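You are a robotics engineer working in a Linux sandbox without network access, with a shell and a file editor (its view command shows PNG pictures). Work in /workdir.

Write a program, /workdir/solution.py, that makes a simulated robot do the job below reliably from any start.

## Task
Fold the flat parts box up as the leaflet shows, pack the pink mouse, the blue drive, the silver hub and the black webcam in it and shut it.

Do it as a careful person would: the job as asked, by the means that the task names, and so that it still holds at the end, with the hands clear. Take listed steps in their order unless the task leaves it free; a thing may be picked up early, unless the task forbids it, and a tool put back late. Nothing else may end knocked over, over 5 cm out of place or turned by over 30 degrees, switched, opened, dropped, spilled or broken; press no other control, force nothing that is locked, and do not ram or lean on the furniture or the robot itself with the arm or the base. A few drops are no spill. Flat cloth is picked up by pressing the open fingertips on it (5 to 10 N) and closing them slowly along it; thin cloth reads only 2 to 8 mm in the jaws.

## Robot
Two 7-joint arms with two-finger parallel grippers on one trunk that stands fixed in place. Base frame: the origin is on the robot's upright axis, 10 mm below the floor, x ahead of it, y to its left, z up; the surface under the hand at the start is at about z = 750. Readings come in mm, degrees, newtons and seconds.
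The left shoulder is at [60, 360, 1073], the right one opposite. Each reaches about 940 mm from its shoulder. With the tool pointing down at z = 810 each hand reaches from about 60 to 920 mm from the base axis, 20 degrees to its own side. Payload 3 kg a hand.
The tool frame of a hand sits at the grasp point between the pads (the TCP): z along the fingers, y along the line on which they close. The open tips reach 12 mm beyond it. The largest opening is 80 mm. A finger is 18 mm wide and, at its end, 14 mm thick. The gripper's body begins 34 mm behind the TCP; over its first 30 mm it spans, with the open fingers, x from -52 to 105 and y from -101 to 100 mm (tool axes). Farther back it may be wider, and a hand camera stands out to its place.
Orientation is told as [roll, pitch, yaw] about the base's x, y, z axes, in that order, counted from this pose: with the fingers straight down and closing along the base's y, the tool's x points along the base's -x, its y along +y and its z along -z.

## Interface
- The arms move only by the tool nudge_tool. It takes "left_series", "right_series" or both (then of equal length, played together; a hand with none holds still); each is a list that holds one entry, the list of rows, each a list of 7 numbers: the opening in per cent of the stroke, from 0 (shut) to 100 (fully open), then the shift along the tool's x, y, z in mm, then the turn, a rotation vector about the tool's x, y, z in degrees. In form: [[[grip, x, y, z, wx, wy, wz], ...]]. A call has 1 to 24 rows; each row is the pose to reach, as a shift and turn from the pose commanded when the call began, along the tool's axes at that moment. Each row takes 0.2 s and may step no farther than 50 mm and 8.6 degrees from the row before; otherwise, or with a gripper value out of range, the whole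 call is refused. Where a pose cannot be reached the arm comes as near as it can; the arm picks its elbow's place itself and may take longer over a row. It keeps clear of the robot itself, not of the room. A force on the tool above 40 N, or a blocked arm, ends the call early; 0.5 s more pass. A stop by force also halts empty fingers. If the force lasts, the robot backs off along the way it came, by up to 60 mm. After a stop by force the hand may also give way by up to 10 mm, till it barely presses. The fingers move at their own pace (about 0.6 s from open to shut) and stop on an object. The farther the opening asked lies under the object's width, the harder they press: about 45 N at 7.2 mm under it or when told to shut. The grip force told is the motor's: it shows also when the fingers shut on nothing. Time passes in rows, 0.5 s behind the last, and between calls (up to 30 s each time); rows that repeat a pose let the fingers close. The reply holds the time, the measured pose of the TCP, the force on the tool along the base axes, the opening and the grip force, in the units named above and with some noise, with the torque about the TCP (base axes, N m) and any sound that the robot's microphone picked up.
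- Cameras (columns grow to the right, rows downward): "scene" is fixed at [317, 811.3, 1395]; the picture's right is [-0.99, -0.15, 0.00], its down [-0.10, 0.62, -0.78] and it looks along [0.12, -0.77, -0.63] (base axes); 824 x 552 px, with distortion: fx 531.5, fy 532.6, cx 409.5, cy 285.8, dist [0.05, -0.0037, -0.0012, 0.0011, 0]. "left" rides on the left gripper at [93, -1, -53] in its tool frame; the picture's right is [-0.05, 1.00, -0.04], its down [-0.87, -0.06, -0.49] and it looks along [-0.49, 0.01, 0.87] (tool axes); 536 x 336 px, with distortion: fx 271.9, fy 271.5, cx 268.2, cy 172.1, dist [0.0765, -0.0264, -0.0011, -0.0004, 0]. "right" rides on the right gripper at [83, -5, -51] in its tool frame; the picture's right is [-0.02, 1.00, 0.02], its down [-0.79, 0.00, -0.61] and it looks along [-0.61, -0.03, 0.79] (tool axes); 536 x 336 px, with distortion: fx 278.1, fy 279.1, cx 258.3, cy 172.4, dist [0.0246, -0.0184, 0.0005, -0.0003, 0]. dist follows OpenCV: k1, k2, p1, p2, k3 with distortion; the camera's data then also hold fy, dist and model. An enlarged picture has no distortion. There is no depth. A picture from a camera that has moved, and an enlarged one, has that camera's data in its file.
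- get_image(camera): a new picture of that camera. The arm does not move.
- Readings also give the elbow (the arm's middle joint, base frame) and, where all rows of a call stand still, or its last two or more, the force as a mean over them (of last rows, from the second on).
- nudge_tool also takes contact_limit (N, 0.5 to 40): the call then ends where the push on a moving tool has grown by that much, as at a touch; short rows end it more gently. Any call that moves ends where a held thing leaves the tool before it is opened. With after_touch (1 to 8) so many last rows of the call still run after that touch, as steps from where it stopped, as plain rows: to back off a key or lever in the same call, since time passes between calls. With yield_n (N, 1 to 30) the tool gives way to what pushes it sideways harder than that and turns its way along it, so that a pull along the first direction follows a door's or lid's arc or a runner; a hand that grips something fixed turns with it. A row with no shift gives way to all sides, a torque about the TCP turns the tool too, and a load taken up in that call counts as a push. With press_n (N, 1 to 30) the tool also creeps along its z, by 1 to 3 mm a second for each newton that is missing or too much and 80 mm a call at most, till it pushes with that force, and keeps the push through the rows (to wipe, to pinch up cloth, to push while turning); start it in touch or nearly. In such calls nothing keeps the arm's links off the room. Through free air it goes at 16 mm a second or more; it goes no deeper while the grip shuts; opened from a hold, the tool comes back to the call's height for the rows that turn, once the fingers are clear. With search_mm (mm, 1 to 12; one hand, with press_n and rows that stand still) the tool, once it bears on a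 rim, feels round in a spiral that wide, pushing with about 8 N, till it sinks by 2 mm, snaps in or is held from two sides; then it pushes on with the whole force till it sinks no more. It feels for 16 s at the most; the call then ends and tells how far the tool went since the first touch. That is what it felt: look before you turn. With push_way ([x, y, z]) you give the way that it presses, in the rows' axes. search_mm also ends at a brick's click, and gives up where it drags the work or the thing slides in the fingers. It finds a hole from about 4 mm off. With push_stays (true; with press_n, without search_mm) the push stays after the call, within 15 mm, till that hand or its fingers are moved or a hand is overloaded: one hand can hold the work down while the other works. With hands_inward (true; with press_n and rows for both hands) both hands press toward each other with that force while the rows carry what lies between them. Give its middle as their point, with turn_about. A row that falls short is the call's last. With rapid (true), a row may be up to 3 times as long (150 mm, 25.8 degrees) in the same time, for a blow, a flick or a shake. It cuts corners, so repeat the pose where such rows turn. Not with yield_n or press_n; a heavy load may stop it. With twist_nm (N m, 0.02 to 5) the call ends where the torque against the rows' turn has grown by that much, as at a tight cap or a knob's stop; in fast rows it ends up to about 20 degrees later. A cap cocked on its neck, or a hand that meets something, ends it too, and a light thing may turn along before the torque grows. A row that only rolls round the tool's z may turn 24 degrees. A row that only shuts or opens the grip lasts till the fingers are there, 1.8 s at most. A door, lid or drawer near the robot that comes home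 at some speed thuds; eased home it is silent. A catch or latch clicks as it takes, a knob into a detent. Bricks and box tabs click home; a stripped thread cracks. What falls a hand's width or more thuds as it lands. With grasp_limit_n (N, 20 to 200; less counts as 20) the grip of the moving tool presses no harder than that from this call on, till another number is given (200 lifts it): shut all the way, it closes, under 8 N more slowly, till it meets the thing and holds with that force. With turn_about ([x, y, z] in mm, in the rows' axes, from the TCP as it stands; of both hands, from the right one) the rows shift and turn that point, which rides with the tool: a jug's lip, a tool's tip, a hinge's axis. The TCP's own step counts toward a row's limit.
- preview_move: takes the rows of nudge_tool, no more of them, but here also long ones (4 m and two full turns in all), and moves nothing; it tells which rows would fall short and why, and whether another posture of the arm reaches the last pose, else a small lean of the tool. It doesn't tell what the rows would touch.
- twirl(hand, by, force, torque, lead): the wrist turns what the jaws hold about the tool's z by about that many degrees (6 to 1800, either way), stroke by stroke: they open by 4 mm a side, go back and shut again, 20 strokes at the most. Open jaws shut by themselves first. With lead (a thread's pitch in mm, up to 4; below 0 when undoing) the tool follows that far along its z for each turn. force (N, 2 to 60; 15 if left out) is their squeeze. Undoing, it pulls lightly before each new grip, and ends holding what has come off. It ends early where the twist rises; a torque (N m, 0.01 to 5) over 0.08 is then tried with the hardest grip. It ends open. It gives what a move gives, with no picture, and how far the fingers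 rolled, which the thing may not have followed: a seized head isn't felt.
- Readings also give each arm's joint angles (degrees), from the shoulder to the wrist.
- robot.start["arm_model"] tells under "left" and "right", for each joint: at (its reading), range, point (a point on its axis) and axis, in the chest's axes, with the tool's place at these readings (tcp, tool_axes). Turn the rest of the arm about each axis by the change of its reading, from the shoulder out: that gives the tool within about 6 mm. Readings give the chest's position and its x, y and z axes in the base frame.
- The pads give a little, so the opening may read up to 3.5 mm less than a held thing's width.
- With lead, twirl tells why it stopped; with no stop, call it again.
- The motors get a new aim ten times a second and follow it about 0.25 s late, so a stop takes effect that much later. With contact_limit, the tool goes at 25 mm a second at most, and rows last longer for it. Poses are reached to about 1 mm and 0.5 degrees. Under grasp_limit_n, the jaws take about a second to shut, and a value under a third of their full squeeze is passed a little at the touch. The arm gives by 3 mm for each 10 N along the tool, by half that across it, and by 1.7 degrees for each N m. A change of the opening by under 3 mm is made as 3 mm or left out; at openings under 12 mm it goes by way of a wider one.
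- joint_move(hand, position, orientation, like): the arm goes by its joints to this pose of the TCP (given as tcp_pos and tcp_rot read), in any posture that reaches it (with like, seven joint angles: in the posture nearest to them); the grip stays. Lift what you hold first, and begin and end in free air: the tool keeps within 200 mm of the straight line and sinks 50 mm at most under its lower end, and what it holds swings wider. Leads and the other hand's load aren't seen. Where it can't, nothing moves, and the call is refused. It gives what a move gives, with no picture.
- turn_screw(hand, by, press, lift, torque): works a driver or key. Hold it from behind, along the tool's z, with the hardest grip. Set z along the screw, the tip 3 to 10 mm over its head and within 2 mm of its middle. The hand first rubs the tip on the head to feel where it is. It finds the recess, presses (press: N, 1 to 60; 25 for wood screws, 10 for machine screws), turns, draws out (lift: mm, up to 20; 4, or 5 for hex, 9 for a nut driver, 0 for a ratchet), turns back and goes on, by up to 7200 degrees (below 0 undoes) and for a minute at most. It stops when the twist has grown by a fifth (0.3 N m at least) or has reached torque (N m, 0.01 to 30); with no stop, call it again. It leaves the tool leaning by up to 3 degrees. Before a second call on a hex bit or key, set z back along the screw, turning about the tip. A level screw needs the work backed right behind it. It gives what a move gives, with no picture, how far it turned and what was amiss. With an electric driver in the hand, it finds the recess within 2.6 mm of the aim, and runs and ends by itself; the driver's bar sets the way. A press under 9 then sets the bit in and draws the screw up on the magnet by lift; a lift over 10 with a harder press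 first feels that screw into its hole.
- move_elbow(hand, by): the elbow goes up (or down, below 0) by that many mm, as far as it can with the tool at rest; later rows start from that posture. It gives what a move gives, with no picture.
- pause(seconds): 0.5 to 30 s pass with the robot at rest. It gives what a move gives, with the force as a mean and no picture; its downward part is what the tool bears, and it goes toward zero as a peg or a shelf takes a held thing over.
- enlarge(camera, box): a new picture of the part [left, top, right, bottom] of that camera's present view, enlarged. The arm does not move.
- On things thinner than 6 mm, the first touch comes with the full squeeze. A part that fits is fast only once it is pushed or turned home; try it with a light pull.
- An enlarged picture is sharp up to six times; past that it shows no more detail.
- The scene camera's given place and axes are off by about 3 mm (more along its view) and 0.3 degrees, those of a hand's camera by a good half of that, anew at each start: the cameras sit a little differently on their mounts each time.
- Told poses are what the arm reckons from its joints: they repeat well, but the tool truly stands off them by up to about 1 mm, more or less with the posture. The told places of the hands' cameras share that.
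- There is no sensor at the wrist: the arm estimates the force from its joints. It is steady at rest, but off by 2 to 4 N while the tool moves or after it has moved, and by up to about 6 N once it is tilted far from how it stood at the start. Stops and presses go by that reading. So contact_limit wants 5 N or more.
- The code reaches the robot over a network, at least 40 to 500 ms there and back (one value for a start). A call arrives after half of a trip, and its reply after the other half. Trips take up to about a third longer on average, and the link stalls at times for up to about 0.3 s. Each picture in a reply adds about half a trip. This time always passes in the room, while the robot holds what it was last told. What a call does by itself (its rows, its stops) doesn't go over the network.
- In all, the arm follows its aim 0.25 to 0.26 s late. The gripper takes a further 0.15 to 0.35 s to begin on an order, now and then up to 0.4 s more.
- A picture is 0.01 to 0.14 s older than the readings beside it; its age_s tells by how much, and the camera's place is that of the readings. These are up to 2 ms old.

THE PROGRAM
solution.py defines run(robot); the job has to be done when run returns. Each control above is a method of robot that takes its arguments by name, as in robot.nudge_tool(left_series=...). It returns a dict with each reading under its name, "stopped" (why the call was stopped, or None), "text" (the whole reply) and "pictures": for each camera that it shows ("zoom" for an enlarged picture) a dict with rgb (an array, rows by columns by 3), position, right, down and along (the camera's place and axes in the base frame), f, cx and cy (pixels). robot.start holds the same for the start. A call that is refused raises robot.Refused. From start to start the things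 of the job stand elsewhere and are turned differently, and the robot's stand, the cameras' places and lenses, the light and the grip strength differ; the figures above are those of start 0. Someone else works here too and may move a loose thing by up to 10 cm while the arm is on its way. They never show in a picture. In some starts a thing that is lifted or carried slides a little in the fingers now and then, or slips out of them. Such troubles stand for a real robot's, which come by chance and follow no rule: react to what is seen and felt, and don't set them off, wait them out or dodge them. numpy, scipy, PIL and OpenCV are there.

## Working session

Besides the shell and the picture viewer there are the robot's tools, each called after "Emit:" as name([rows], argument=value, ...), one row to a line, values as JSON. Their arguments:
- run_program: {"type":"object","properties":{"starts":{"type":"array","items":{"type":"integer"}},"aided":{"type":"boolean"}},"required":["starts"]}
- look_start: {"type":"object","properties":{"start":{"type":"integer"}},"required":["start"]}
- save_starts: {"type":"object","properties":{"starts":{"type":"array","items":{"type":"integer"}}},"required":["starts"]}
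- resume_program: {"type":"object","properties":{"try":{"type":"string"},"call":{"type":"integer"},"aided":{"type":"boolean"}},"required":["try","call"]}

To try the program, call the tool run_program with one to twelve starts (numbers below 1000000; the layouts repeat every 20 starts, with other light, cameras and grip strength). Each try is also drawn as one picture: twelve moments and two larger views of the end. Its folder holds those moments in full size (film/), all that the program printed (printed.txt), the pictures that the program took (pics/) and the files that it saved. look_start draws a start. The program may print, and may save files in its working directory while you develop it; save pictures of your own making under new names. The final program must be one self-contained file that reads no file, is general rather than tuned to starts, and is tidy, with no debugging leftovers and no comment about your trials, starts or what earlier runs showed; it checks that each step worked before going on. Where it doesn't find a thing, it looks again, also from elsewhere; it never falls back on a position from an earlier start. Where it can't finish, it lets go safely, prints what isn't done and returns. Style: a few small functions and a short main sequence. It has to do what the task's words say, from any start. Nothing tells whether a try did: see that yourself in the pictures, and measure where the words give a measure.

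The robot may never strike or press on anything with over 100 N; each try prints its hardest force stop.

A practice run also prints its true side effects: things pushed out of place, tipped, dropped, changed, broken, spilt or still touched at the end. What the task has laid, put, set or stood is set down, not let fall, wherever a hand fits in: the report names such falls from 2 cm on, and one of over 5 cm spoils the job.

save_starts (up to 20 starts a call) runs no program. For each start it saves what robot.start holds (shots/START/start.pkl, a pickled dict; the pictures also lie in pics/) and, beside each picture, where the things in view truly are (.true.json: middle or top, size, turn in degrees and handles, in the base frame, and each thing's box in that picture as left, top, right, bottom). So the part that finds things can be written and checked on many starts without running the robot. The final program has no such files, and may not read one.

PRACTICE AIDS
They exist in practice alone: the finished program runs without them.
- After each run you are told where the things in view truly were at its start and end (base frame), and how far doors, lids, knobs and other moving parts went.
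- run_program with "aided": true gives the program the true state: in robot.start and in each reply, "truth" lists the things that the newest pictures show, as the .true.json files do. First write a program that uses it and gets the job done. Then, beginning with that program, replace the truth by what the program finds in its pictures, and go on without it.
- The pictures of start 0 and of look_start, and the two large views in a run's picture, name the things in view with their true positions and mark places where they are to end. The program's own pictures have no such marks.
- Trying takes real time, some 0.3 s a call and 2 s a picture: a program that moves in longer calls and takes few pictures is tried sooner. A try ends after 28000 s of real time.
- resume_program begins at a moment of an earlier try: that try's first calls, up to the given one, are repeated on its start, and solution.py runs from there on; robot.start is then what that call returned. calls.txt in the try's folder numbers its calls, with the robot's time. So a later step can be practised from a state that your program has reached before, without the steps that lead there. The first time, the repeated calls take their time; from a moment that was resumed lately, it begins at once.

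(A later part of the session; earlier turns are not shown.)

Emit:
run_program(starts=[14,17,8,2], aided=true)

```text
start 14: the program ran to its end; ended at 33 s after 16 calls; force stops 1, the hardest at 40 N; side effects: sp box is still touched; picture: runs/071_start14/film.png
truly, at the start (base frame, mm): flat parts box middle [458.0, 160.0, 745.0], turned -8.0 degrees; pink mouse middle [379.0, -285.0, 759.0], turned -151.0 degrees; flat parts box inside top [459.0, 162.0, 746.0], turned -8.0 degrees; blue drive middle [465.0, -179.0, 752.0], turned 73.0 degrees; silver hub middle [340.0, -162.0, 752.0], turned 83.0 degrees; black webcam middle [654.0, -156.0, 756.0], turned 141.0 degrees; box leaflet middle [772.0, 241.0, 876.0], turned -85.0 degrees; flat parts box right side middle [581.0, 143.0, 745.0], turned to 0.0 degrees (shut 90.0, open 0.0); flat parts box right back ear middle [596.0, 246.0, 745.0], turned to 0.0 degrees (shut 90.0, open 0.0); flat parts box right front ear middle [566.0, 37.0, 745.0], turned to -0.0 degrees (shut 90.0, open 0.0); flat parts box back wall middle [473.0, 263.0, 745.0], turned to -0.0 degrees (shut 90.0, open 0.0); flat parts box front wall middle [444.0, 57.0, 745.0], turned to -0.0 degrees (shut 90.0, open 0.0); flat parts box right lid wing middle [600.0, 348.0, 745.0], turned to 0.0 degrees (shut 90.0, open 0.0); flat parts box wall top middle [440.0, 31.0, 745.0], turned to -0.0 degrees (shut 90.0, open 0.0); flat parts box inner wall middle [437.0, 6.0, 745.0], turned to 0.0 degrees (shut 90.0, open 0.0); flat parts box lid middle [487.0, 361.0, 745.0], turned to 0.0 degrees (shut 90.0, open 0.0)
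truly, at the end (base frame, mm): flat parts box middle [468.0, 159.0, 745.0], turned -7.0 degrees; flat parts box inside top [468.0, 161.0, 746.0], turned -7.0 degrees; blue drive middle [465.0, -179.0, 752.0], turned 73.0 degrees; silver hub middle [340.0, -162.0, 752.0], turned 83.0 degrees; black webcam middle [654.0, -156.0, 756.0], turned 141.0 degrees; flat parts box left side middle [345.0, 175.0, 746.0], turned to 3.1 degrees (shut 90.0, open 0.0); flat parts box right side middle [591.0, 143.0, 745.0], turned to 1.4 degrees (shut 90.0, open 0.0); flat parts box left front ear middle [331.0, 69.0, 746.0], turned to -0.1 degrees (shut 90.0, open 0.0); flat parts box back wall middle [482.0, 262.0, 745.0], turned to 0.0 degrees (shut 90.0, open 0.0); flat parts box right back ear middle [604.0, 246.0, 745.0], turned to 0.1 degrees (shut 90.0, open 0.0); flat parts box left back ear middle [359.0, 278.0, 746.0], turned to -0.0 degrees (shut 90.0, open 0.0); flat parts box front wall middle [455.0, 56.0, 745.0], turned to 0.0 degrees (shut 90.0, open 0.0); flat parts box right front ear middle [577.0, 37.0, 745.0], turned to 0.0 degrees (shut 90.0, open 0.0); flat parts box wall top middle [451.0, 30.0, 745.0], turned to -0.0 degrees (shut 90.0, open 0.0); flat parts box inner wall middle [448.0, 5.0, 745.0], turned to -0.0 degrees (shut 90.0, open 0.0); flat parts box lid middle [494.0, 361.0, 745.0], turned to -0.0 degrees (shut 90.0, open 0.0)
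truly, parts that move: flat parts box right side turns from 90 (shut) to 0 (open) degrees: 0 at the start, 0 to 1.4 on the way, 1.4 at the end; flat parts box right back ear turns from 90 (shut) to 0 (open) degrees: 0 at the start, 0 to 0.1 on the way, 0.1 at the end; flat parts box right front ear turns from 90 (shut) to 0 (open) degrees: -0 at the start, -0 to -0 on the way, 0 at the end; flat parts box back wall turns from 90 (shut) to 0 (open) degrees: -0 at the start, -0 to -0 on the way, 0 at the end; flat parts box front wall turns from 90 (shut) to 0 (open) degrees: -0 at the start, -0 to -0 on the way, 0 at the end; flat parts box right lid wing turns from 90 (shut) to 0 (open) degrees: 0 at the start, 0 to 0 on the way, 0 at the end; flat parts box wall top turns from 90 (shut) to 0 (open) degrees: -0 at the start, -0 to -0 on the way, -0 at the end; flat parts box inner wall turns from 90 (shut) to 0 (open) degrees: 0 at the start, 0 to 0 on the way, -0 at the end
reach [20. 20.] 0.0
reach [20. 20.] 0.0
#11 touch r [-172.  -19.    1.] ln1 F [-2. -1.  3.] g14/14:0N box 459,160,-8  
#12 ease r [-172.  -19.    1.] ln1 F [-2. -1.  3.] g14/14:0N box 459,160,-8  
#13 edge r [-167.  -20.    1.] ln1 F [-5. -3.  3.] g14/14:0N box 459,160,-8  
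#14 press r [-164.  -19.    2.] ln1 F [-13.  -4.   4.] g13/14:0N box 461,160,-8  
#15 sweep r [-160.  -21.   11.] ln1 F [-10.   0.  -4.] g13/14:0N box 463,159,-8 ls=12 
   #16 stopped in row 5 (left hand): 40 N 
the right arm: stopped in row 5 (left hand): the force on the tool passed its limit at 40 N (the readings are from after the stop); the commanded pose is now the measured one

start 17: the program ran to its end; ended at 28 s after 14 calls; force stops 1, the hardest at 40 N; side effects: sp box is still touched; picture: runs/071_start17/film.png
truly, at the start (base frame, mm): flat parts box middle [518.0, 16.0, 740.0], turned -23.0 degrees; pink mouse middle [631.0, -185.0, 754.0], turned 101.0 degrees; flat parts box inside top [519.0, 18.0, 742.0], turned -23.0 degrees; blue drive middle [373.0, -176.0, 747.0], turned -147.0 degrees; silver hub middle [588.0, -366.0, 747.0], turned -155.0 degrees; black webcam middle [405.0, -311.0, 752.0], turned -49.0 degrees; flat parts box back wall middle [559.0, 113.0, 740.0], turned to -0.0 degrees (shut 90.0, open 0.0); flat parts box lid middle [597.0, 204.0, 740.0], turned to 0.0 degrees (shut 90.0, open 0.0); flat parts box right lid wing middle [703.0, 162.0, 740.0], turned to 0.0 degrees (shut 90.0, open 0.0); flat parts box right back ear middle [673.0, 64.0, 740.0], turned to 0.0 degrees (shut 90.0, open 0.0); flat parts box lid flap middle [633.0, 291.0, 740.0], turned to 0.0 degrees (shut 90.0, open 0.0); flat parts box right side middle [633.0, -32.0, 740.0], turned to 0.0 degrees (shut 90.0, open 0.0); flat parts box left lid wing middle [493.0, 251.0, 740.0], turned to 0.0 degrees (shut 90.0, open 0.0); flat parts box left back ear middle [444.0, 160.0, 740.0], turned to 0.0 degrees (shut 90.0,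 open 0.0); flat parts box left side middle [404.0, 64.0, 740.0], turned to 0.0 degrees (shut 90.0, open 0.0); box leaflet middle [858.0, -88.0, 872.0], turned -99.0 degrees
truly, at the end (base frame, mm): flat parts box middle [524.0, 14.0, 740.0], turned -22.0 degrees; pink mouse middle [631.0, -185.0, 754.0], turned 101.0 degrees; flat parts box inside top [525.0, 16.0, 742.0], turned -22.0 degrees; black webcam middle [405.0, -311.0, 752.0], turned -49.0 degrees; flat parts box left side middle [409.0, 61.0, 740.0], turned to 0.0 degrees (shut 90.0, open 0.0); flat parts box right side middle [639.0, -33.0, 740.0], turned to 0.0 degrees (shut 90.0, open 0.0); flat parts box left front ear middle [369.0, -38.0, 740.0], turned to 0.0 degrees (shut 90.0, open 0.0); flat parts box back wall middle [564.0, 110.0, 740.0], turned to 0.0 degrees (shut 90.0, open 0.0); flat parts box right back ear middle [678.0, 63.0, 740.0], turned to 0.0 degrees (shut 90.0, open 0.0); flat parts box left back ear middle [449.0, 157.0, 740.0], turned to 0.0 degrees (shut 90.0, open 0.0); flat parts box front wall middle [484.0, -82.0, 740.0], turned to 0.0 degrees (shut 90.0, open 0.0); flat parts box right front ear middle [598.0, -132.0, 740.0], turned to 0.0 degrees (shut 90.0, open 0.0); flat parts box wall top middle [475.0, -106.0, 740.0], turned to -0.0 degrees (shut 90.0, open 0.0); flat parts box inner wall middle [465.0, -130.0, 740.0], turned to -0.0 degrees (shut 90.0, open 0.0); flat parts box lid middle [602.0, 202.0, 740.0], turned to -0.0 degrees (shut 90.0, open 0.0); flat parts box right lid wing middle [708.0, 161.0, 740.0], turned to 0.0 degrees (shut 90.0, open 0.0)
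truly, parts that move: flat parts box back wall turns from 90 (shut) to 0 (open) degrees: -0 at the start, -0 to -0 on the way, 0 at the end; flat parts box lid turns from 90 (shut) to 0 (open) degrees: 0 at the start, 0 to 0 on the way, -0 at the end; flat parts box right lid wing turns from 90 (shut) to 0 (open) degrees: 0 at the start, 0 to 0 on the way, 0 at the end; flat parts box right back ear turns from 90 (shut) to 0 (open) degrees: 0 at the start, 0 to 0 on the way, 0 at the end; flat parts box lid flap turns from 90 (shut) to 0 (open) degrees: 0 at the start, 0 to 0 on the way, 0 at the end; flat parts box right side turns from 90 (shut) to 0 (open) degrees: 0 at the start, 0 to 0 on the way, 0 at the end; flat parts box left lid wing turns from 90 (shut) to 0 (open) degrees: 0 at the start, 0 to 0 on the way, 0 at the end; flat parts box left back ear turns from 90 (shut) to 0 (open) degrees: 0 at the start, 0 to 0 on the way, 0 at the end
reach [20. 20.] 0.0
reach [-2. -1.] 0.0
#10 touch r [-171.  -20.    1.] ln1 F [ 1. -3.  4.] g14/14:0N box 520,15,-23  
#11 ease r [-171.  -20.    1.] ln1 F [ 1. -2.  2.] g14/14:0N box 520,15,-23  
#12 edge r [-166.  -20.    1.] ln1 F [-3. -2.  3.] g14/14:0N box 520,15,-23  
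#13 press r [-163.  -20.    1.] ln1 F [-11.  -3.   4.] g12/14:0N box 522,15,-23  
   #14 stopped in row 2 (left hand): 40 N 
the right arm: stopped in row 2 (left hand): the force on the tool passed its limit at 40 N (the readings are from after the stop); the commanded pose is now the measured one

start 8: the program ran to its end; ended at 35 s after 17 calls; force stops 0; side effects: sp box is still touched; picture: runs/071_start8/film.png
truly, at the start (base frame, mm): flat parts box middle [523.0, 68.0, 740.0], turned -2.0 degrees; pink mouse middle [435.0, -171.0, 755.0], turned -10.0 degrees; flat parts box inside top [523.0, 70.0, 741.0], turned -2.0 degrees; blue drive middle [351.0, -318.0, 747.0], turned -82.0 degrees; silver hub middle [607.0, -319.0, 747.0], turned 142.0 degrees; black webcam middle [309.0, -136.0, 752.0], turned -48.0 degrees; flat parts box back wall middle [527.0, 172.0, 740.0], turned to -0.0 degrees (shut 90.0, open 0.0); flat parts box right back ear middle [650.0, 167.0, 740.0], turned to 0.0 degrees (shut 90.0, open 0.0); flat parts box right side middle [647.0, 64.0, 740.0], turned to 0.0 degrees (shut 90.0, open 0.0); flat parts box left back ear middle [403.0, 176.0, 740.0], turned to 0.0 degrees (shut 90.0, open 0.0); flat parts box left side middle [399.0, 73.0, 740.0], turned to 0.0 degrees (shut 90.0, open 0.0); flat parts box lid middle [530.0, 271.0, 740.0], turned to 0.0 degrees (shut 90.0, open 0.0); flat parts box front wall middle [519.0, -36.0, 740.0], turned to -0.0 degrees (shut 90.0, open 0.0); flat parts box wall top middle [518.0, -62.0, 740.0], turned to -0.0 degrees (shut 90.0, open 0.0); flat parts box right lid wing middle [644.0, 270.0, 740.0], turned to 0.0 degrees (shut 90.0, open 0.0); flat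 parts box left lid wing middle [416.0, 278.0, 740.0], turned to 0.0 degrees (shut 90.0, open 0.0)
truly, at the end (base frame, mm): flat parts box middle [529.0, 67.0, 740.0], turned -2.0 degrees; flat parts box inside top [529.0, 69.0, 741.0], turned -2.0 degrees; flat parts box left side middle [406.0, 71.0, 744.0], turned to 11.0 degrees (shut 90.0, open 0.0); flat parts box right side middle [654.0, 63.0, 740.0], turned to 0.0 degrees (shut 90.0, open 0.0); flat parts box left front ear middle [403.0, -35.0, 744.0], turned to 0.0 degrees (shut 90.0, open 0.0); flat parts box back wall middle [533.0, 172.0, 740.0], turned to 0.0 degrees (shut 90.0, open 0.0); flat parts box right back ear middle [657.0, 167.0, 740.0], turned to 0.0 degrees (shut 90.0, open 0.0); flat parts box left back ear middle [409.0, 175.0, 744.0], turned to 0.0 degrees (shut 90.0, open 0.0); flat parts box front wall middle [526.0, -37.0, 740.0], turned to 0.0 degrees (shut 90.0, open 0.0); flat parts box right front ear middle [650.0, -43.0, 740.0], turned to 0.0 degrees (shut 90.0, open 0.0); flat parts box wall top middle [525.0, -63.0, 740.0], turned to -0.0 degrees (shut 90.0, open 0.0); flat parts box inner wall middle [525.0, -88.0, 740.0], turned to -0.0 degrees (shut 90.0, open 0.0); flat parts box lid middle [536.0, 271.0, 740.0], turned to -0.0 degrees (shut 90.0, open 0.0); flat parts box right lid wing middle [650.0, 270.0, 740.0], turned to 0.0 degrees (shut 90.0, open 0.0); flat parts box left lid wing middle [422.0, 277.0, 740.0], turned to 0.0 degrees (shut 90.0, open 0.0); box leaflet middle [819.0, 76.0, 871.0], turned -94.0 degrees
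truly, parts that move: flat parts box back wall turns from 90 (shut) to 0 (open) degrees: -0 at the start, -0 to -0 on the way, 0 at the end; flat parts box right back ear turns from 90 (shut) to 0 (open) degrees: 0 at the start, 0 to 0 on the way, 0 at the end; flat parts box right side turns from 90 (shut) to 0 (open) degrees: 0 at the start, 0 to 0 on the way, 0 at the end; flat parts box left back ear turns from 90 (shut) to 0 (open) degrees: 0 at the start, 0 to 0 on the way, 0 at the end; flat parts box left side turns from 90 (shut) to 0 (open) degrees: 0 at the start, 0 to 29 on the way, 11 at the end; flat parts box lid turns from 90 (shut) to 0 (open) degrees: 0 at the start, 0 to 0 on the way, -0 at the end; flat parts box front wall turns from 90 (shut) to 0 (open) degrees: -0 at the start, -0 to -0 on the way, 0 at the end; flat parts box wall top turns from 90 (shut) to 0 (open) degrees: -0 at the start, -0 to -0 on the way, -0 at the end
reach [20. 20.] 0.0
reach [15. 20.] 0.0
#10 touch r [-172.  -20.    1.] ln1 F [-1. -2.  6.] g14/14:0N box 524,68,-2  
#11 ease r [-172.  -20.    1.] ln1 F [-1. -1.  4.] g14/14:0N box 524,68,-2  
#12 edge r [-166.  -20.    1.] ln1 F [-4. -2.  3.] g14/14:0N box 524,68,-2  
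#13 press r [-163.  -20.    1.] ln1 F [-12.  -3.   5.] g12/14:0N box 526,68,-2  
#14 sweep r [-158.  -21.   10.] ln2 F [-12.  -2.  -4.] g12/14:0N box 529,67,-2 ls=12 
#15 sweep r [-154.  -21.   23.] ln2 F [-12.  -4.  -1.] g12/14:0N box 529,67,-2 ls=29 
#16 sweep r [-145.  -20.   34.] ln1 F [-1.  0. -1.] g14/14:0N box 529,67,-2 ls=11 
#17 sweep r [-131.  -20.   40.] ln1 F [-1. -0. -0.] g14/14:0N box 529,67,-2  
#17 holder l [58. 19.  4.] ln14 F [ 3. -1. 20.] g80/80:0N box 529,67,-2

start 2: the program ran to its end; ended at 32 s after 17 calls; force stops 0; side effects: sp box is still touched; picture: runs/071_start2/film.png
truly, at the start (base frame, mm): flat parts box middle [616.0, 100.0, 738.0], turned 21.0 degrees; pink mouse middle [461.0, -157.0, 752.0], turned -139.0 degrees; flat parts box inside top [616.0, 102.0, 740.0], turned 21.0 degrees; blue drive middle [570.0, -201.0, 745.0], turned -138.0 degrees; silver hub middle [607.0, -281.0, 745.0], turned -22.0 degrees; black webcam middle [425.0, -291.0, 750.0], turned -49.0 degrees; flat parts box right side middle [733.0, 144.0, 738.0], turned to 0.0 degrees (shut 90.0, open 0.0); flat parts box right back ear middle [696.0, 241.0, 738.0], turned to 0.0 degrees (shut 90.0, open 0.0); flat parts box back wall middle [580.0, 198.0, 738.0], turned to -0.0 degrees (shut 90.0, open 0.0); flat parts box right front ear middle [770.0, 44.0, 738.0], turned to -0.0 degrees (shut 90.0, open 0.0); flat parts box front wall middle [653.0, 2.0, 738.0], turned to -0.0 degrees (shut 90.0, open 0.0); flat parts box right lid wing middle [651.0, 333.0, 738.0], turned to 0.0 degrees (shut 90.0, open 0.0); flat parts box lid middle [545.0, 290.0, 738.0], turned to -0.0 degrees (shut 90.0, open 0.0); flat parts box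 wall top middle [662.0, -22.0, 738.0], turned to -0.0 degrees (shut 90.0, open 0.0); box leaflet middle [933.0, 114.0, 870.0], turned -95.0 degrees; flat parts box left side middle [500.0, 56.0, 738.0], turned to 0.0 degrees (shut 90.0, open 0.0)
truly, at the end (base frame, mm): flat parts box middle [623.0, 101.0, 738.0], turned 21.0 degrees; flat parts box inside top [622.0, 103.0, 740.0], turned 21.0 degrees; flat parts box left side middle [507.0, 57.0, 742.0], turned to 10.1 degrees (shut 90.0, open 0.0); flat parts box right side middle [739.0, 145.0, 739.0], turned to 0.0 degrees (shut 90.0, open 0.0); flat parts box left front ear middle [545.0, -42.0, 742.0], turned to 0.0 degrees (shut 90.0, open 0.0); flat parts box back wall middle [586.0, 199.0, 738.0], turned to 0.0 degrees (shut 90.0, open 0.0); flat parts box right back ear middle [702.0, 242.0, 739.0], turned to 0.0 degrees (shut 90.0, open 0.0); flat parts box left back ear middle [470.0, 154.0, 742.0], turned to 0.0 degrees (shut 90.0, open 0.0); flat parts box front wall middle [660.0, 4.0, 739.0], turned to 0.0 degrees (shut 90.0, open 0.0); flat parts box right front ear middle [777.0, 45.0, 739.0], turned to 0.0 degrees (shut 90.0, open 0.0); flat parts box wall top middle [669.0, -20.0, 739.0], turned to -0.0 degrees (shut 90.0, open 0.0); flat parts box inner wall middle [678.0, -44.0, 739.0], turned to -0.0 degrees (shut 90.0, open 0.0); flat parts box lid middle [550.0, 291.0, 739.0], turned to -0.0 degrees (shut 90.0, open 0.0); flat parts box right lid wing middle [656.0, 335.0, 739.0], turned to 0.0 degrees (shut 90.0, open 0.0); flat parts box left lid wing middle [443.0, 253.0, 739.0], turned to 0.0 degrees (shut 90.0, open 0.0); box leaflet middle [933.0, 114.0, 870.0], turned -95.0 degrees
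truly, parts that move: flat parts box right side turns from 90 (shut) to 0 (open) degrees: 0 at the start, 0 to 0 on the way, 0 at the end; flat parts box right back ear turns from 90 (shut) to 0 (open) degrees: 0 at the start, 0 to 0 on the way, 0 at the end; flat parts box back wall turns from 90 (shut) to 0 (open) degrees: -0 at the start, -0 to -0 on the way, 0 at the end; flat parts box right front ear turns from 90 (shut) to 0 (open) degrees: -0 at the start, -0 to -0 on the way, 0 at the end; flat parts box front wall turns from 90 (shut) to 0 (open) degrees: -0 at the start, -0 to -0 on the way, 0 at the end; flat parts box right lid wing turns from 90 (shut) to 0 (open) degrees: 0 at the start, 0 to 0 on the way, 0 at the end; flat parts box lid turns from 90 (shut) to 0 (open) degrees: -0 at the start, -0 to -0 on the way, -0 at the end; flat parts box wall top turns from 90 (shut) to 0 (open) degrees: -0 at the start, -0 to -0 on the way, -0 at the end
reach [20. 20.] 0.0
reach [18. 20.] 0.0
#10 touch r [-172.  -21.    1.] ln1 F [-3. -0.  4.] g14/14:0N box 618,100,21  
#11 ease r [-172.  -21.    1.] ln1 F [-2. -0.  2.] g14/14:0N box 618,100,21  
#12 edge r [-167.  -20.    1.] ln1 F [-7.  0.  4.] g14/14:0N box 618,100,21  
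#13 press r [-166.  -20.    1.] ln1 F [-13.  -1.   6.] g13/14:0N box 618,100,21  
#14 sweep r [-162.  -22.    9.] ln2 F [-10.  -2.  -4.] g13/14:0N box 621,101,21 ls=10 
#15 sweep r [-156.  -21.   21.] ln2 F [-13.  -1.  -1.] g13/14:0N box 623,101,21 ls=26 
#16 sweep r [-146.  -21.   34.] ln1 F [-1.  1.  0.] g14/14:0N box 623,101,21 ls=10 
#17 sweep r [-129.  -21.   40.] ln1 F [-2.  1.  0.] g14/14:0N box 623,101,21  
#17 holder l [58. 19.  6.] ln14 F [ 5.  2. 20.] g80/80:0N box 623,101,21
```

```bash
cd /workdir; ls; wc -l src/*.py dev/*.py; cat dev/mk.sh
```

```text
dev
pics
runs
shots
solution.py
src
start0
   87 src/10_geometry.py
   59 src/20_blank.py
  153 src/30_arm.py
  142 src/40_plan.py
  252 src/60_fold.py
   19 dev/arm.py
   11 dev/chk.py
   28 dev/geo.py
   53 dev/hooks.py
   10 dev/leaf.py
  126 dev/lib.py
   17 dev/maps.py
   17 dev/mont.py
   16 dev/off.py
   21 dev/ortho.py
   10 dev/sum.py
   42 dev/trial.py
 1063 total
#!/bin/bash
cat /workdir/src/*.py /workdir/dev/hooks.py - > /workdir/solution.py
```

```bash
cd /workdir; cat src/10_geometry.py src/20_blank.py src/30_arm.py
```

```text
"""Fold the flat parts box, pack the four things in it and shut it.

Lengths are in mm and angles in degrees. The box frame has its origin on the table under the
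middle of the box's floor, y toward the lid and z up.
"""
from collections import namedtuple
from itertools import product

import cv2
import numpy as np
from scipy import ndimage
from scipy.optimize import least_squares
from scipy.spatial.distance import cdist
from scipy.spatial.transform import Rotation


class Trouble(Exception):
    """A step did not work out."""


# ---------------------------------------------------------------- geometry

def vec(*values):
    return np.array(values, float)


X, Y, UP = np.eye(3)
TOOL_DOWN = np.diag([-1.0, 1.0, -1.0])
Pose = namedtuple("Pose", "p R gap")


def turn(axis, angle):
    return Rotation.from_rotvec(np.multiply.outer(angle, axis), degrees=True).as_matrix()


def heading(angle):
    return vec(np.cos(np.radians(angle)), np.sin(np.radians(angle)), 0)


def azimuth(v):
    return np.degrees(np.arctan2(v[..., 1], v[..., 0]))


def norm(v):
    return np.linalg.norm(v, axis=-1)


def along(corners, spacing):
    """Points along the line through the corners."""
    corners = np.asarray(corners, float)
    return np.vstack([np.linspace(a, b, int(norm(b - a) / spacing) + 2)
                      for a, b in zip(corners, corners[1:])])


def box_distance(points, low, high):
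    """Signed distance of points from an axis-aligned box."""
    out = np.maximum(np.subtract(low, points), np.subtract(points, high))
    return norm(np.maximum(out, 0)) + np.minimum(out.max(-1), 0)


class Frame:
    """A place on the table with a turn about the vertical."""

    def __init__(self, origin, yaw):
        self.origin, self.yaw, self.R = np.array(origin, float), yaw, turn(UP, yaw)

    def to_base(self, points):
        return np.asarray(points, float) @ self.R.T + self.origin

    def to_local(self, points):
        return (np.asarray(points, float) - self.origin) @ self.R

    def tool(self, camera, lean=0, toward=0):
        """Tool axes: fingers down, camera toward one azimuth, wrist leaning toward another."""
        return self.R @ turn(heading(toward + 90), lean) @ turn(UP, camera - 180) @ TOOL_DOWN

    def pose(self, point, R, gap, side=None):
        """Pose with the middle of the fingertips at the point, or, with a side (an azimuth),
        the gripping edge of the fingertip on that side."""
        y = 0 if side is None else gap / 2 * np.sign(R[:, 1] @ self.R @ heading(side))
        return Pose(self.to_base(point) - R @ vec(0, y, TIP), R, gap)


def shifted(pose, by):
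    return pose._replace(p=pose.p + by)


# ---------------------------------------------------------------- the blank

CARD = 3.0
Panel = namedtuple("Panel", "parent outward hinge outline")


def mirrored(half):
    return half + [(-x, y) for x, y in reversed(half)]


def cut_blank():
    """The panels as they lie flat: parent, azimuth away from it, place of the crease, outline."""
    panels = {
        "floor": Panel(None, 0, 0, mirrored([(101.5, -81.5), (101.5, 81.5)])),
        "front wall": Panel("floor", -90, 81.5, mirrored([(102.5, -126.5), (102.5, -81.5)])),
        "wall top": Panel("front wall", -90, 126.5, mirrored([(98.5, -133.3), (98.5, -126.5)])),
        "inner wall": Panel("wall top", -90, 133.3, mirrored([(95.5, -175.3), (98.5, -133.3)])),
        "back wall": Panel("floor", 90, 81.5, mirrored([(101, 81.5), (101, 126.5)])),
        "lid": Panel("back wall", 90, 126.5, mirrored([(97.2, 126.5), (97.2, 279.3)])),
        "flap": Panel("lid", 90, 279.3, mirrored([(91.5, 279.3), (80, 315.5)])),
    }
    for side, sign, outward in (("right", 1, 0), ("left", -1, 180)):
        for name, parent, way, hinge, outline in (
            ("side", "floor", outward, 101.5,
             [(101.5, -78.3), (146.5, -78.3), (146.5, 78.3), (101.5, 78.3)]),
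            ("back ear", f"{side} side", 90, 78.3,
             [(104, 78.3), (144.5, 78.3), (144.5, 110), (134.5, 130), (104, 130)]),
            ("front ear", f"{side} side", -90, 78.3,
             [(104, -136.5), (134, -136.5), (144, -116), (144, -78.3), (104, -78.3)]),
            ("wing", "lid", outward, 97.2,
             [(97.2, 131.5), (106, 134), (118, 146), (133.2, 172), (133.2, 258), (97.2, 272)]),
        ):
            panels[f"{side} {name}"] = Panel(parent, way, hinge,
                                             [(sign * x, y) for x, y in outline][::sign])
    return panels


PANELS = cut_blank()


def folded(name, angles, points=None):
    """Where points of a panel (its outline if none are given) are at these crease angles."""
    points = np.array(PANELS[name].outline if points is None else points, float)
    if points.shape[1] == 2:
        points = np.column_stack([points, np.full(len(points), CARD / 2)])
    while (panel := PANELS[name]).parent:
        pivot = heading(panel.outward) * panel.hinge + UP * CARD / 2
        points = (points - pivot) @ turn(heading(panel.outward - 90), angles.get(name, 0)).T + pivot
        name = panel.parent
    return points


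def standing_edges(*states):
    """Points on all card edges that are off the table in any of these states."""
    outlines = [folded(name, angles) for angles in states for name in PANELS]
    points = np.vstack([along([*corners, corners[0]], 10) for corners in outlines])
    return np.unique(points[points[:, 2] > 2 * CARD].round(), axis=0)


# ---------------------------------------------------------------- the arms

TIP = 12.0
FINGER = 13.0
OPEN = 80.0
HAND_BOXES = [((-22, -101, -60), (22, 101, -34)), ((-32, -101, -140), (32, 101, -60)),
              ((-52, -40, -80), (-20, 40, -40)), ((20, -12, -95), (80, 12, -55))]


class Arm:
    """One arm: a model of its links, and the calls that move it."""

    def __init__(self, robot, name):
        self.robot, self.name, self.reply = robot, name, robot.start
        self.model = {key: np.array(value) for key, value in robot.start["arm_model"][name].items()}
        self.chest = vec(*robot.start["chest position"])
        self.shoulder = self.chest + self.model["point"][0]
        self.sign = self.model["axis"][0][2]
        self.aim = self.measured()
        self.camera = (robot.start["pictures"][name]["position"] - self.aim.p) @ self.aim.R

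    def read(self, key):
        return np.array(self.reply[f"{self.name}_{key}"], float)

    def measured(self):
        R = Rotation.from_euler("xyz", self.read("tcp_rot"), degrees=True).as_matrix() @ TOOL_DOWN
        return Pose(self.read("tcp_pos"), R, float(self.read("finger_gap")))

    def joints(self):
        return self.read("joint angles")

    def links(self, q):
        """Joint points, joint axes, tool place and tool axes for rows of joint angles."""
        R, shift, points, axes = np.tile(np.eye(3), (len(q), 1, 1)), self.chest, [], []
        model = self.model
        for axis, point, angle in zip(model["axis"], model["point"], (q - model["at"]).T):
            points.append(R @ point + shift)
            axes.append(R @ axis)
            R = R @ turn(axis, angle)
            shift = points[-1] - R @ point
        return np.array(points), np.array(axes), R @ model["tcp"] + shift, R @ model["tool_axes"].T

    def solve(self, poses, swivel=0.0):
        """Joint angles for the poses, and the degrees to spare before a joint's limit."""
        p, R = np.array([pose.p for pose in poses]), np.array([pose.R for pose in poses])
        q = np.tile(vec(0, 15, 0, 120, 0, 50, 0), (len(p), 1))
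        bearing = azimuth(p - 200 * R[:, :, 2] - self.shoulder)
        q[:, 0], q[:, 2] = self.sign * bearing - 0.8 * swivel, swivel
        q[:, 6] = self.sign * (bearing - azimuth(R[:, :, 0]) + 180)
        liked = q.copy()
        for pull in [0.6] * 9 + [0] * 3:
            points, axes, at, now = self.links(q)
            error = np.hstack([(p - at) / 300, np.cross(now, R, axis=1).sum(2) / 2])[..., None]
            J = np.dstack([np.cross(axes, at - points) / 300, axes]).transpose(1, 2, 0)
            Jt = J.transpose(0, 2, 1)
            step = np.radians((liked - q) * (0, 0, pull, 0, pull, 0, 0))[..., None]
            step = (step + Jt @ np.linalg.solve(J @ Jt + 1e-4 * np.eye(6), error - J @ step))[..., 0]
            q += np.degrees(step / np.maximum(1, 2 * np.abs(step).max(1, keepdims=True)))
        q[:, 6] = (q[:, 6] + 225) % 360 - 225
        low, high = self.model["range"].T
        low = np.maximum(low, (-180, -180, -180, 35, -180, -180, -360))  # the elbow stays bent
        spare = np.minimum(q - low, high - q).min(1)
        return q, np.where(norm(error[..., 0]) < 0.003, spare, -90)

    def balls(self, q):
        """The arm as balls (centres, radii): first its foot, last its hand."""
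        (_, shoulder, _, elbow, wrist, _, flange), axes, p, R = self.links(np.atleast_2d(q))
        x, y, z = R.transpose(2, 0, 1)
        upper, fore = self.sign * axes[2], self.sign * axes[4]
        balls = [(shoulder - UP * d, r) for d, r in ((290, 90), (200, 68), (120, 64))]
        balls += [(shoulder + axes[1] * d, 62) for d in (-60, 60)]
        balls += [(shoulder + upper * d, 60) for d in (130, 235)]
        balls += [(elbow + axes[3] * d, 58) for d in (-55, 55)]
        balls += [(wrist - fore * d + axes[5] * s, r) for d, s, r in (
            (295, 0, 58), (220, 0, 58), (175, 45, 45), (130, 72, 35), (90, 82, 35), (50, 88, 36),
            (0, 82, 50), (0, 35, 50), (0, -5, 50))]
        balls += [(flange - z * d, 48) for d in (145, 107, 71, 35)]
        balls += [(p - z * d + y * s, r) for d, r in ((120, 30), (88, 34), (58, 27))
                  for s in (-77, -38, 0, 38, 77)]
        balls += [(p - z * 62 - x * 28 + y * s, 27) for s in (-25, 25)]
        balls += [(p + R @ (self.camera - (3, 0, 8)), 26)]
        return np.stack([ball[0] for ball in balls], 1), vec(*[ball[1] for ball in balls])

    def hand_clearance(self, poses, points, fingers=True):
        """For each pose, the least distance between the hand and the points."""
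        if not len(points):
            return np.full(len(poses), np.inf)
        boxes = HAND_BOXES + [(self.camera - (22, 18, 26), self.camera + (15, 18, 10))]
        gaps = []
        for pose in poses:
            local = (points - pose.p) @ pose.R
            parts = [box_distance(local, *box) for box in boxes]
            if fingers:
                local[:, 1] = np.abs(local[:, 1]) - pose.gap / 2
                parts += [box_distance(local, (-9, 0, -7), (9, 13, TIP)),
                          box_distance(local, (-10, 4, -16), (10, 20, -7)),
                          box_distance(local, (-11, 8, -34), (11, 26, -16))]
            gaps.append(np.min(parts))
        return np.array(gaps)

    def jump(self, pose, q):
        """Go to the pose by the joints."""
        angles = Rotation.from_matrix(pose.R @ TOOL_DOWN).as_euler("xyz", degrees=True)
        try:
            self.reply = self.robot.joint_move(hand=self.name, position=pose.p.tolist(),
                                               orientation=angles.tolist(), like=q.tolist())
        except self.robot.Refused as refusal:
            raise Trouble(f"the {self.name} arm finds no way: {refusal}") from None
        self.aim = pose._replace(gap=self.aim.gap)
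        self.check()

    def move(self, *poses, step=30, settle=0, **options):
        """Go through the poses in straight lines, at most step mm a row."""
        path = [self.aim]
        for pose in poses:
            last = path[-1]
            swing = Rotation.from_matrix(last.R.T @ pose.R).as_rotvec(degrees=True)
            count = int(max(norm(pose.p - last.p) / step, norm(swing) / 6)) + 1
            path += [Pose(last.p + (pose.p - last.p) * t, last.R @ turn(swing, t), pose.gap)
                     for t in np.arange(1, count + 1) / count]
        path = path[1:] + path[-1:] * settle
        for first in range(0, len(path), 24):
            part, (p, R, _) = path[first:first + 24], self.aim
            rows = [[np.clip(100 * pose.gap / OPEN, 0, 100), *(pose.p - p) @ R,
                     *Rotation.from_matrix(R.T @ pose.R).as_rotvec(degrees=True)] for pose in part]
            self.reply = self.robot.nudge_tool(**{f"{self.name}_series": [np.array(rows).tolist()]},
                                               **options)
            self.aim = part[-1]
            self.check()

    def check(self):
        problem = self.reply["stopped"] or "out of reach" in self.reply["text"] and "out of reach"
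        if problem:
            self.sync()
            raise Trouble(f"the {self.name} arm: {problem}")

    def sync(self):
        """Take the measured pose as the commanded one; right only in free air."""
        self.aim = self.measured()._replace(gap=self.aim.gap)

    def grip(self, gap, **options):
        self.move(self.aim._replace(gap=gap), settle=1, **options)

    def press(self, way, force, *poses, **options):
        """Push that way (base axes) with that force while going through the poses."""
        self.move(*poses, press_n=force, push_way=(way @ self.aim.R).tolist(), **options)

    def back_off(self, *shifts, step=20):
        """Leave a contact by these shifts, one after the other."""
        self.move(*[shifted(self.aim, by) for by in np.cumsum(shifts, 0)], step=step)
        self.sync()
```

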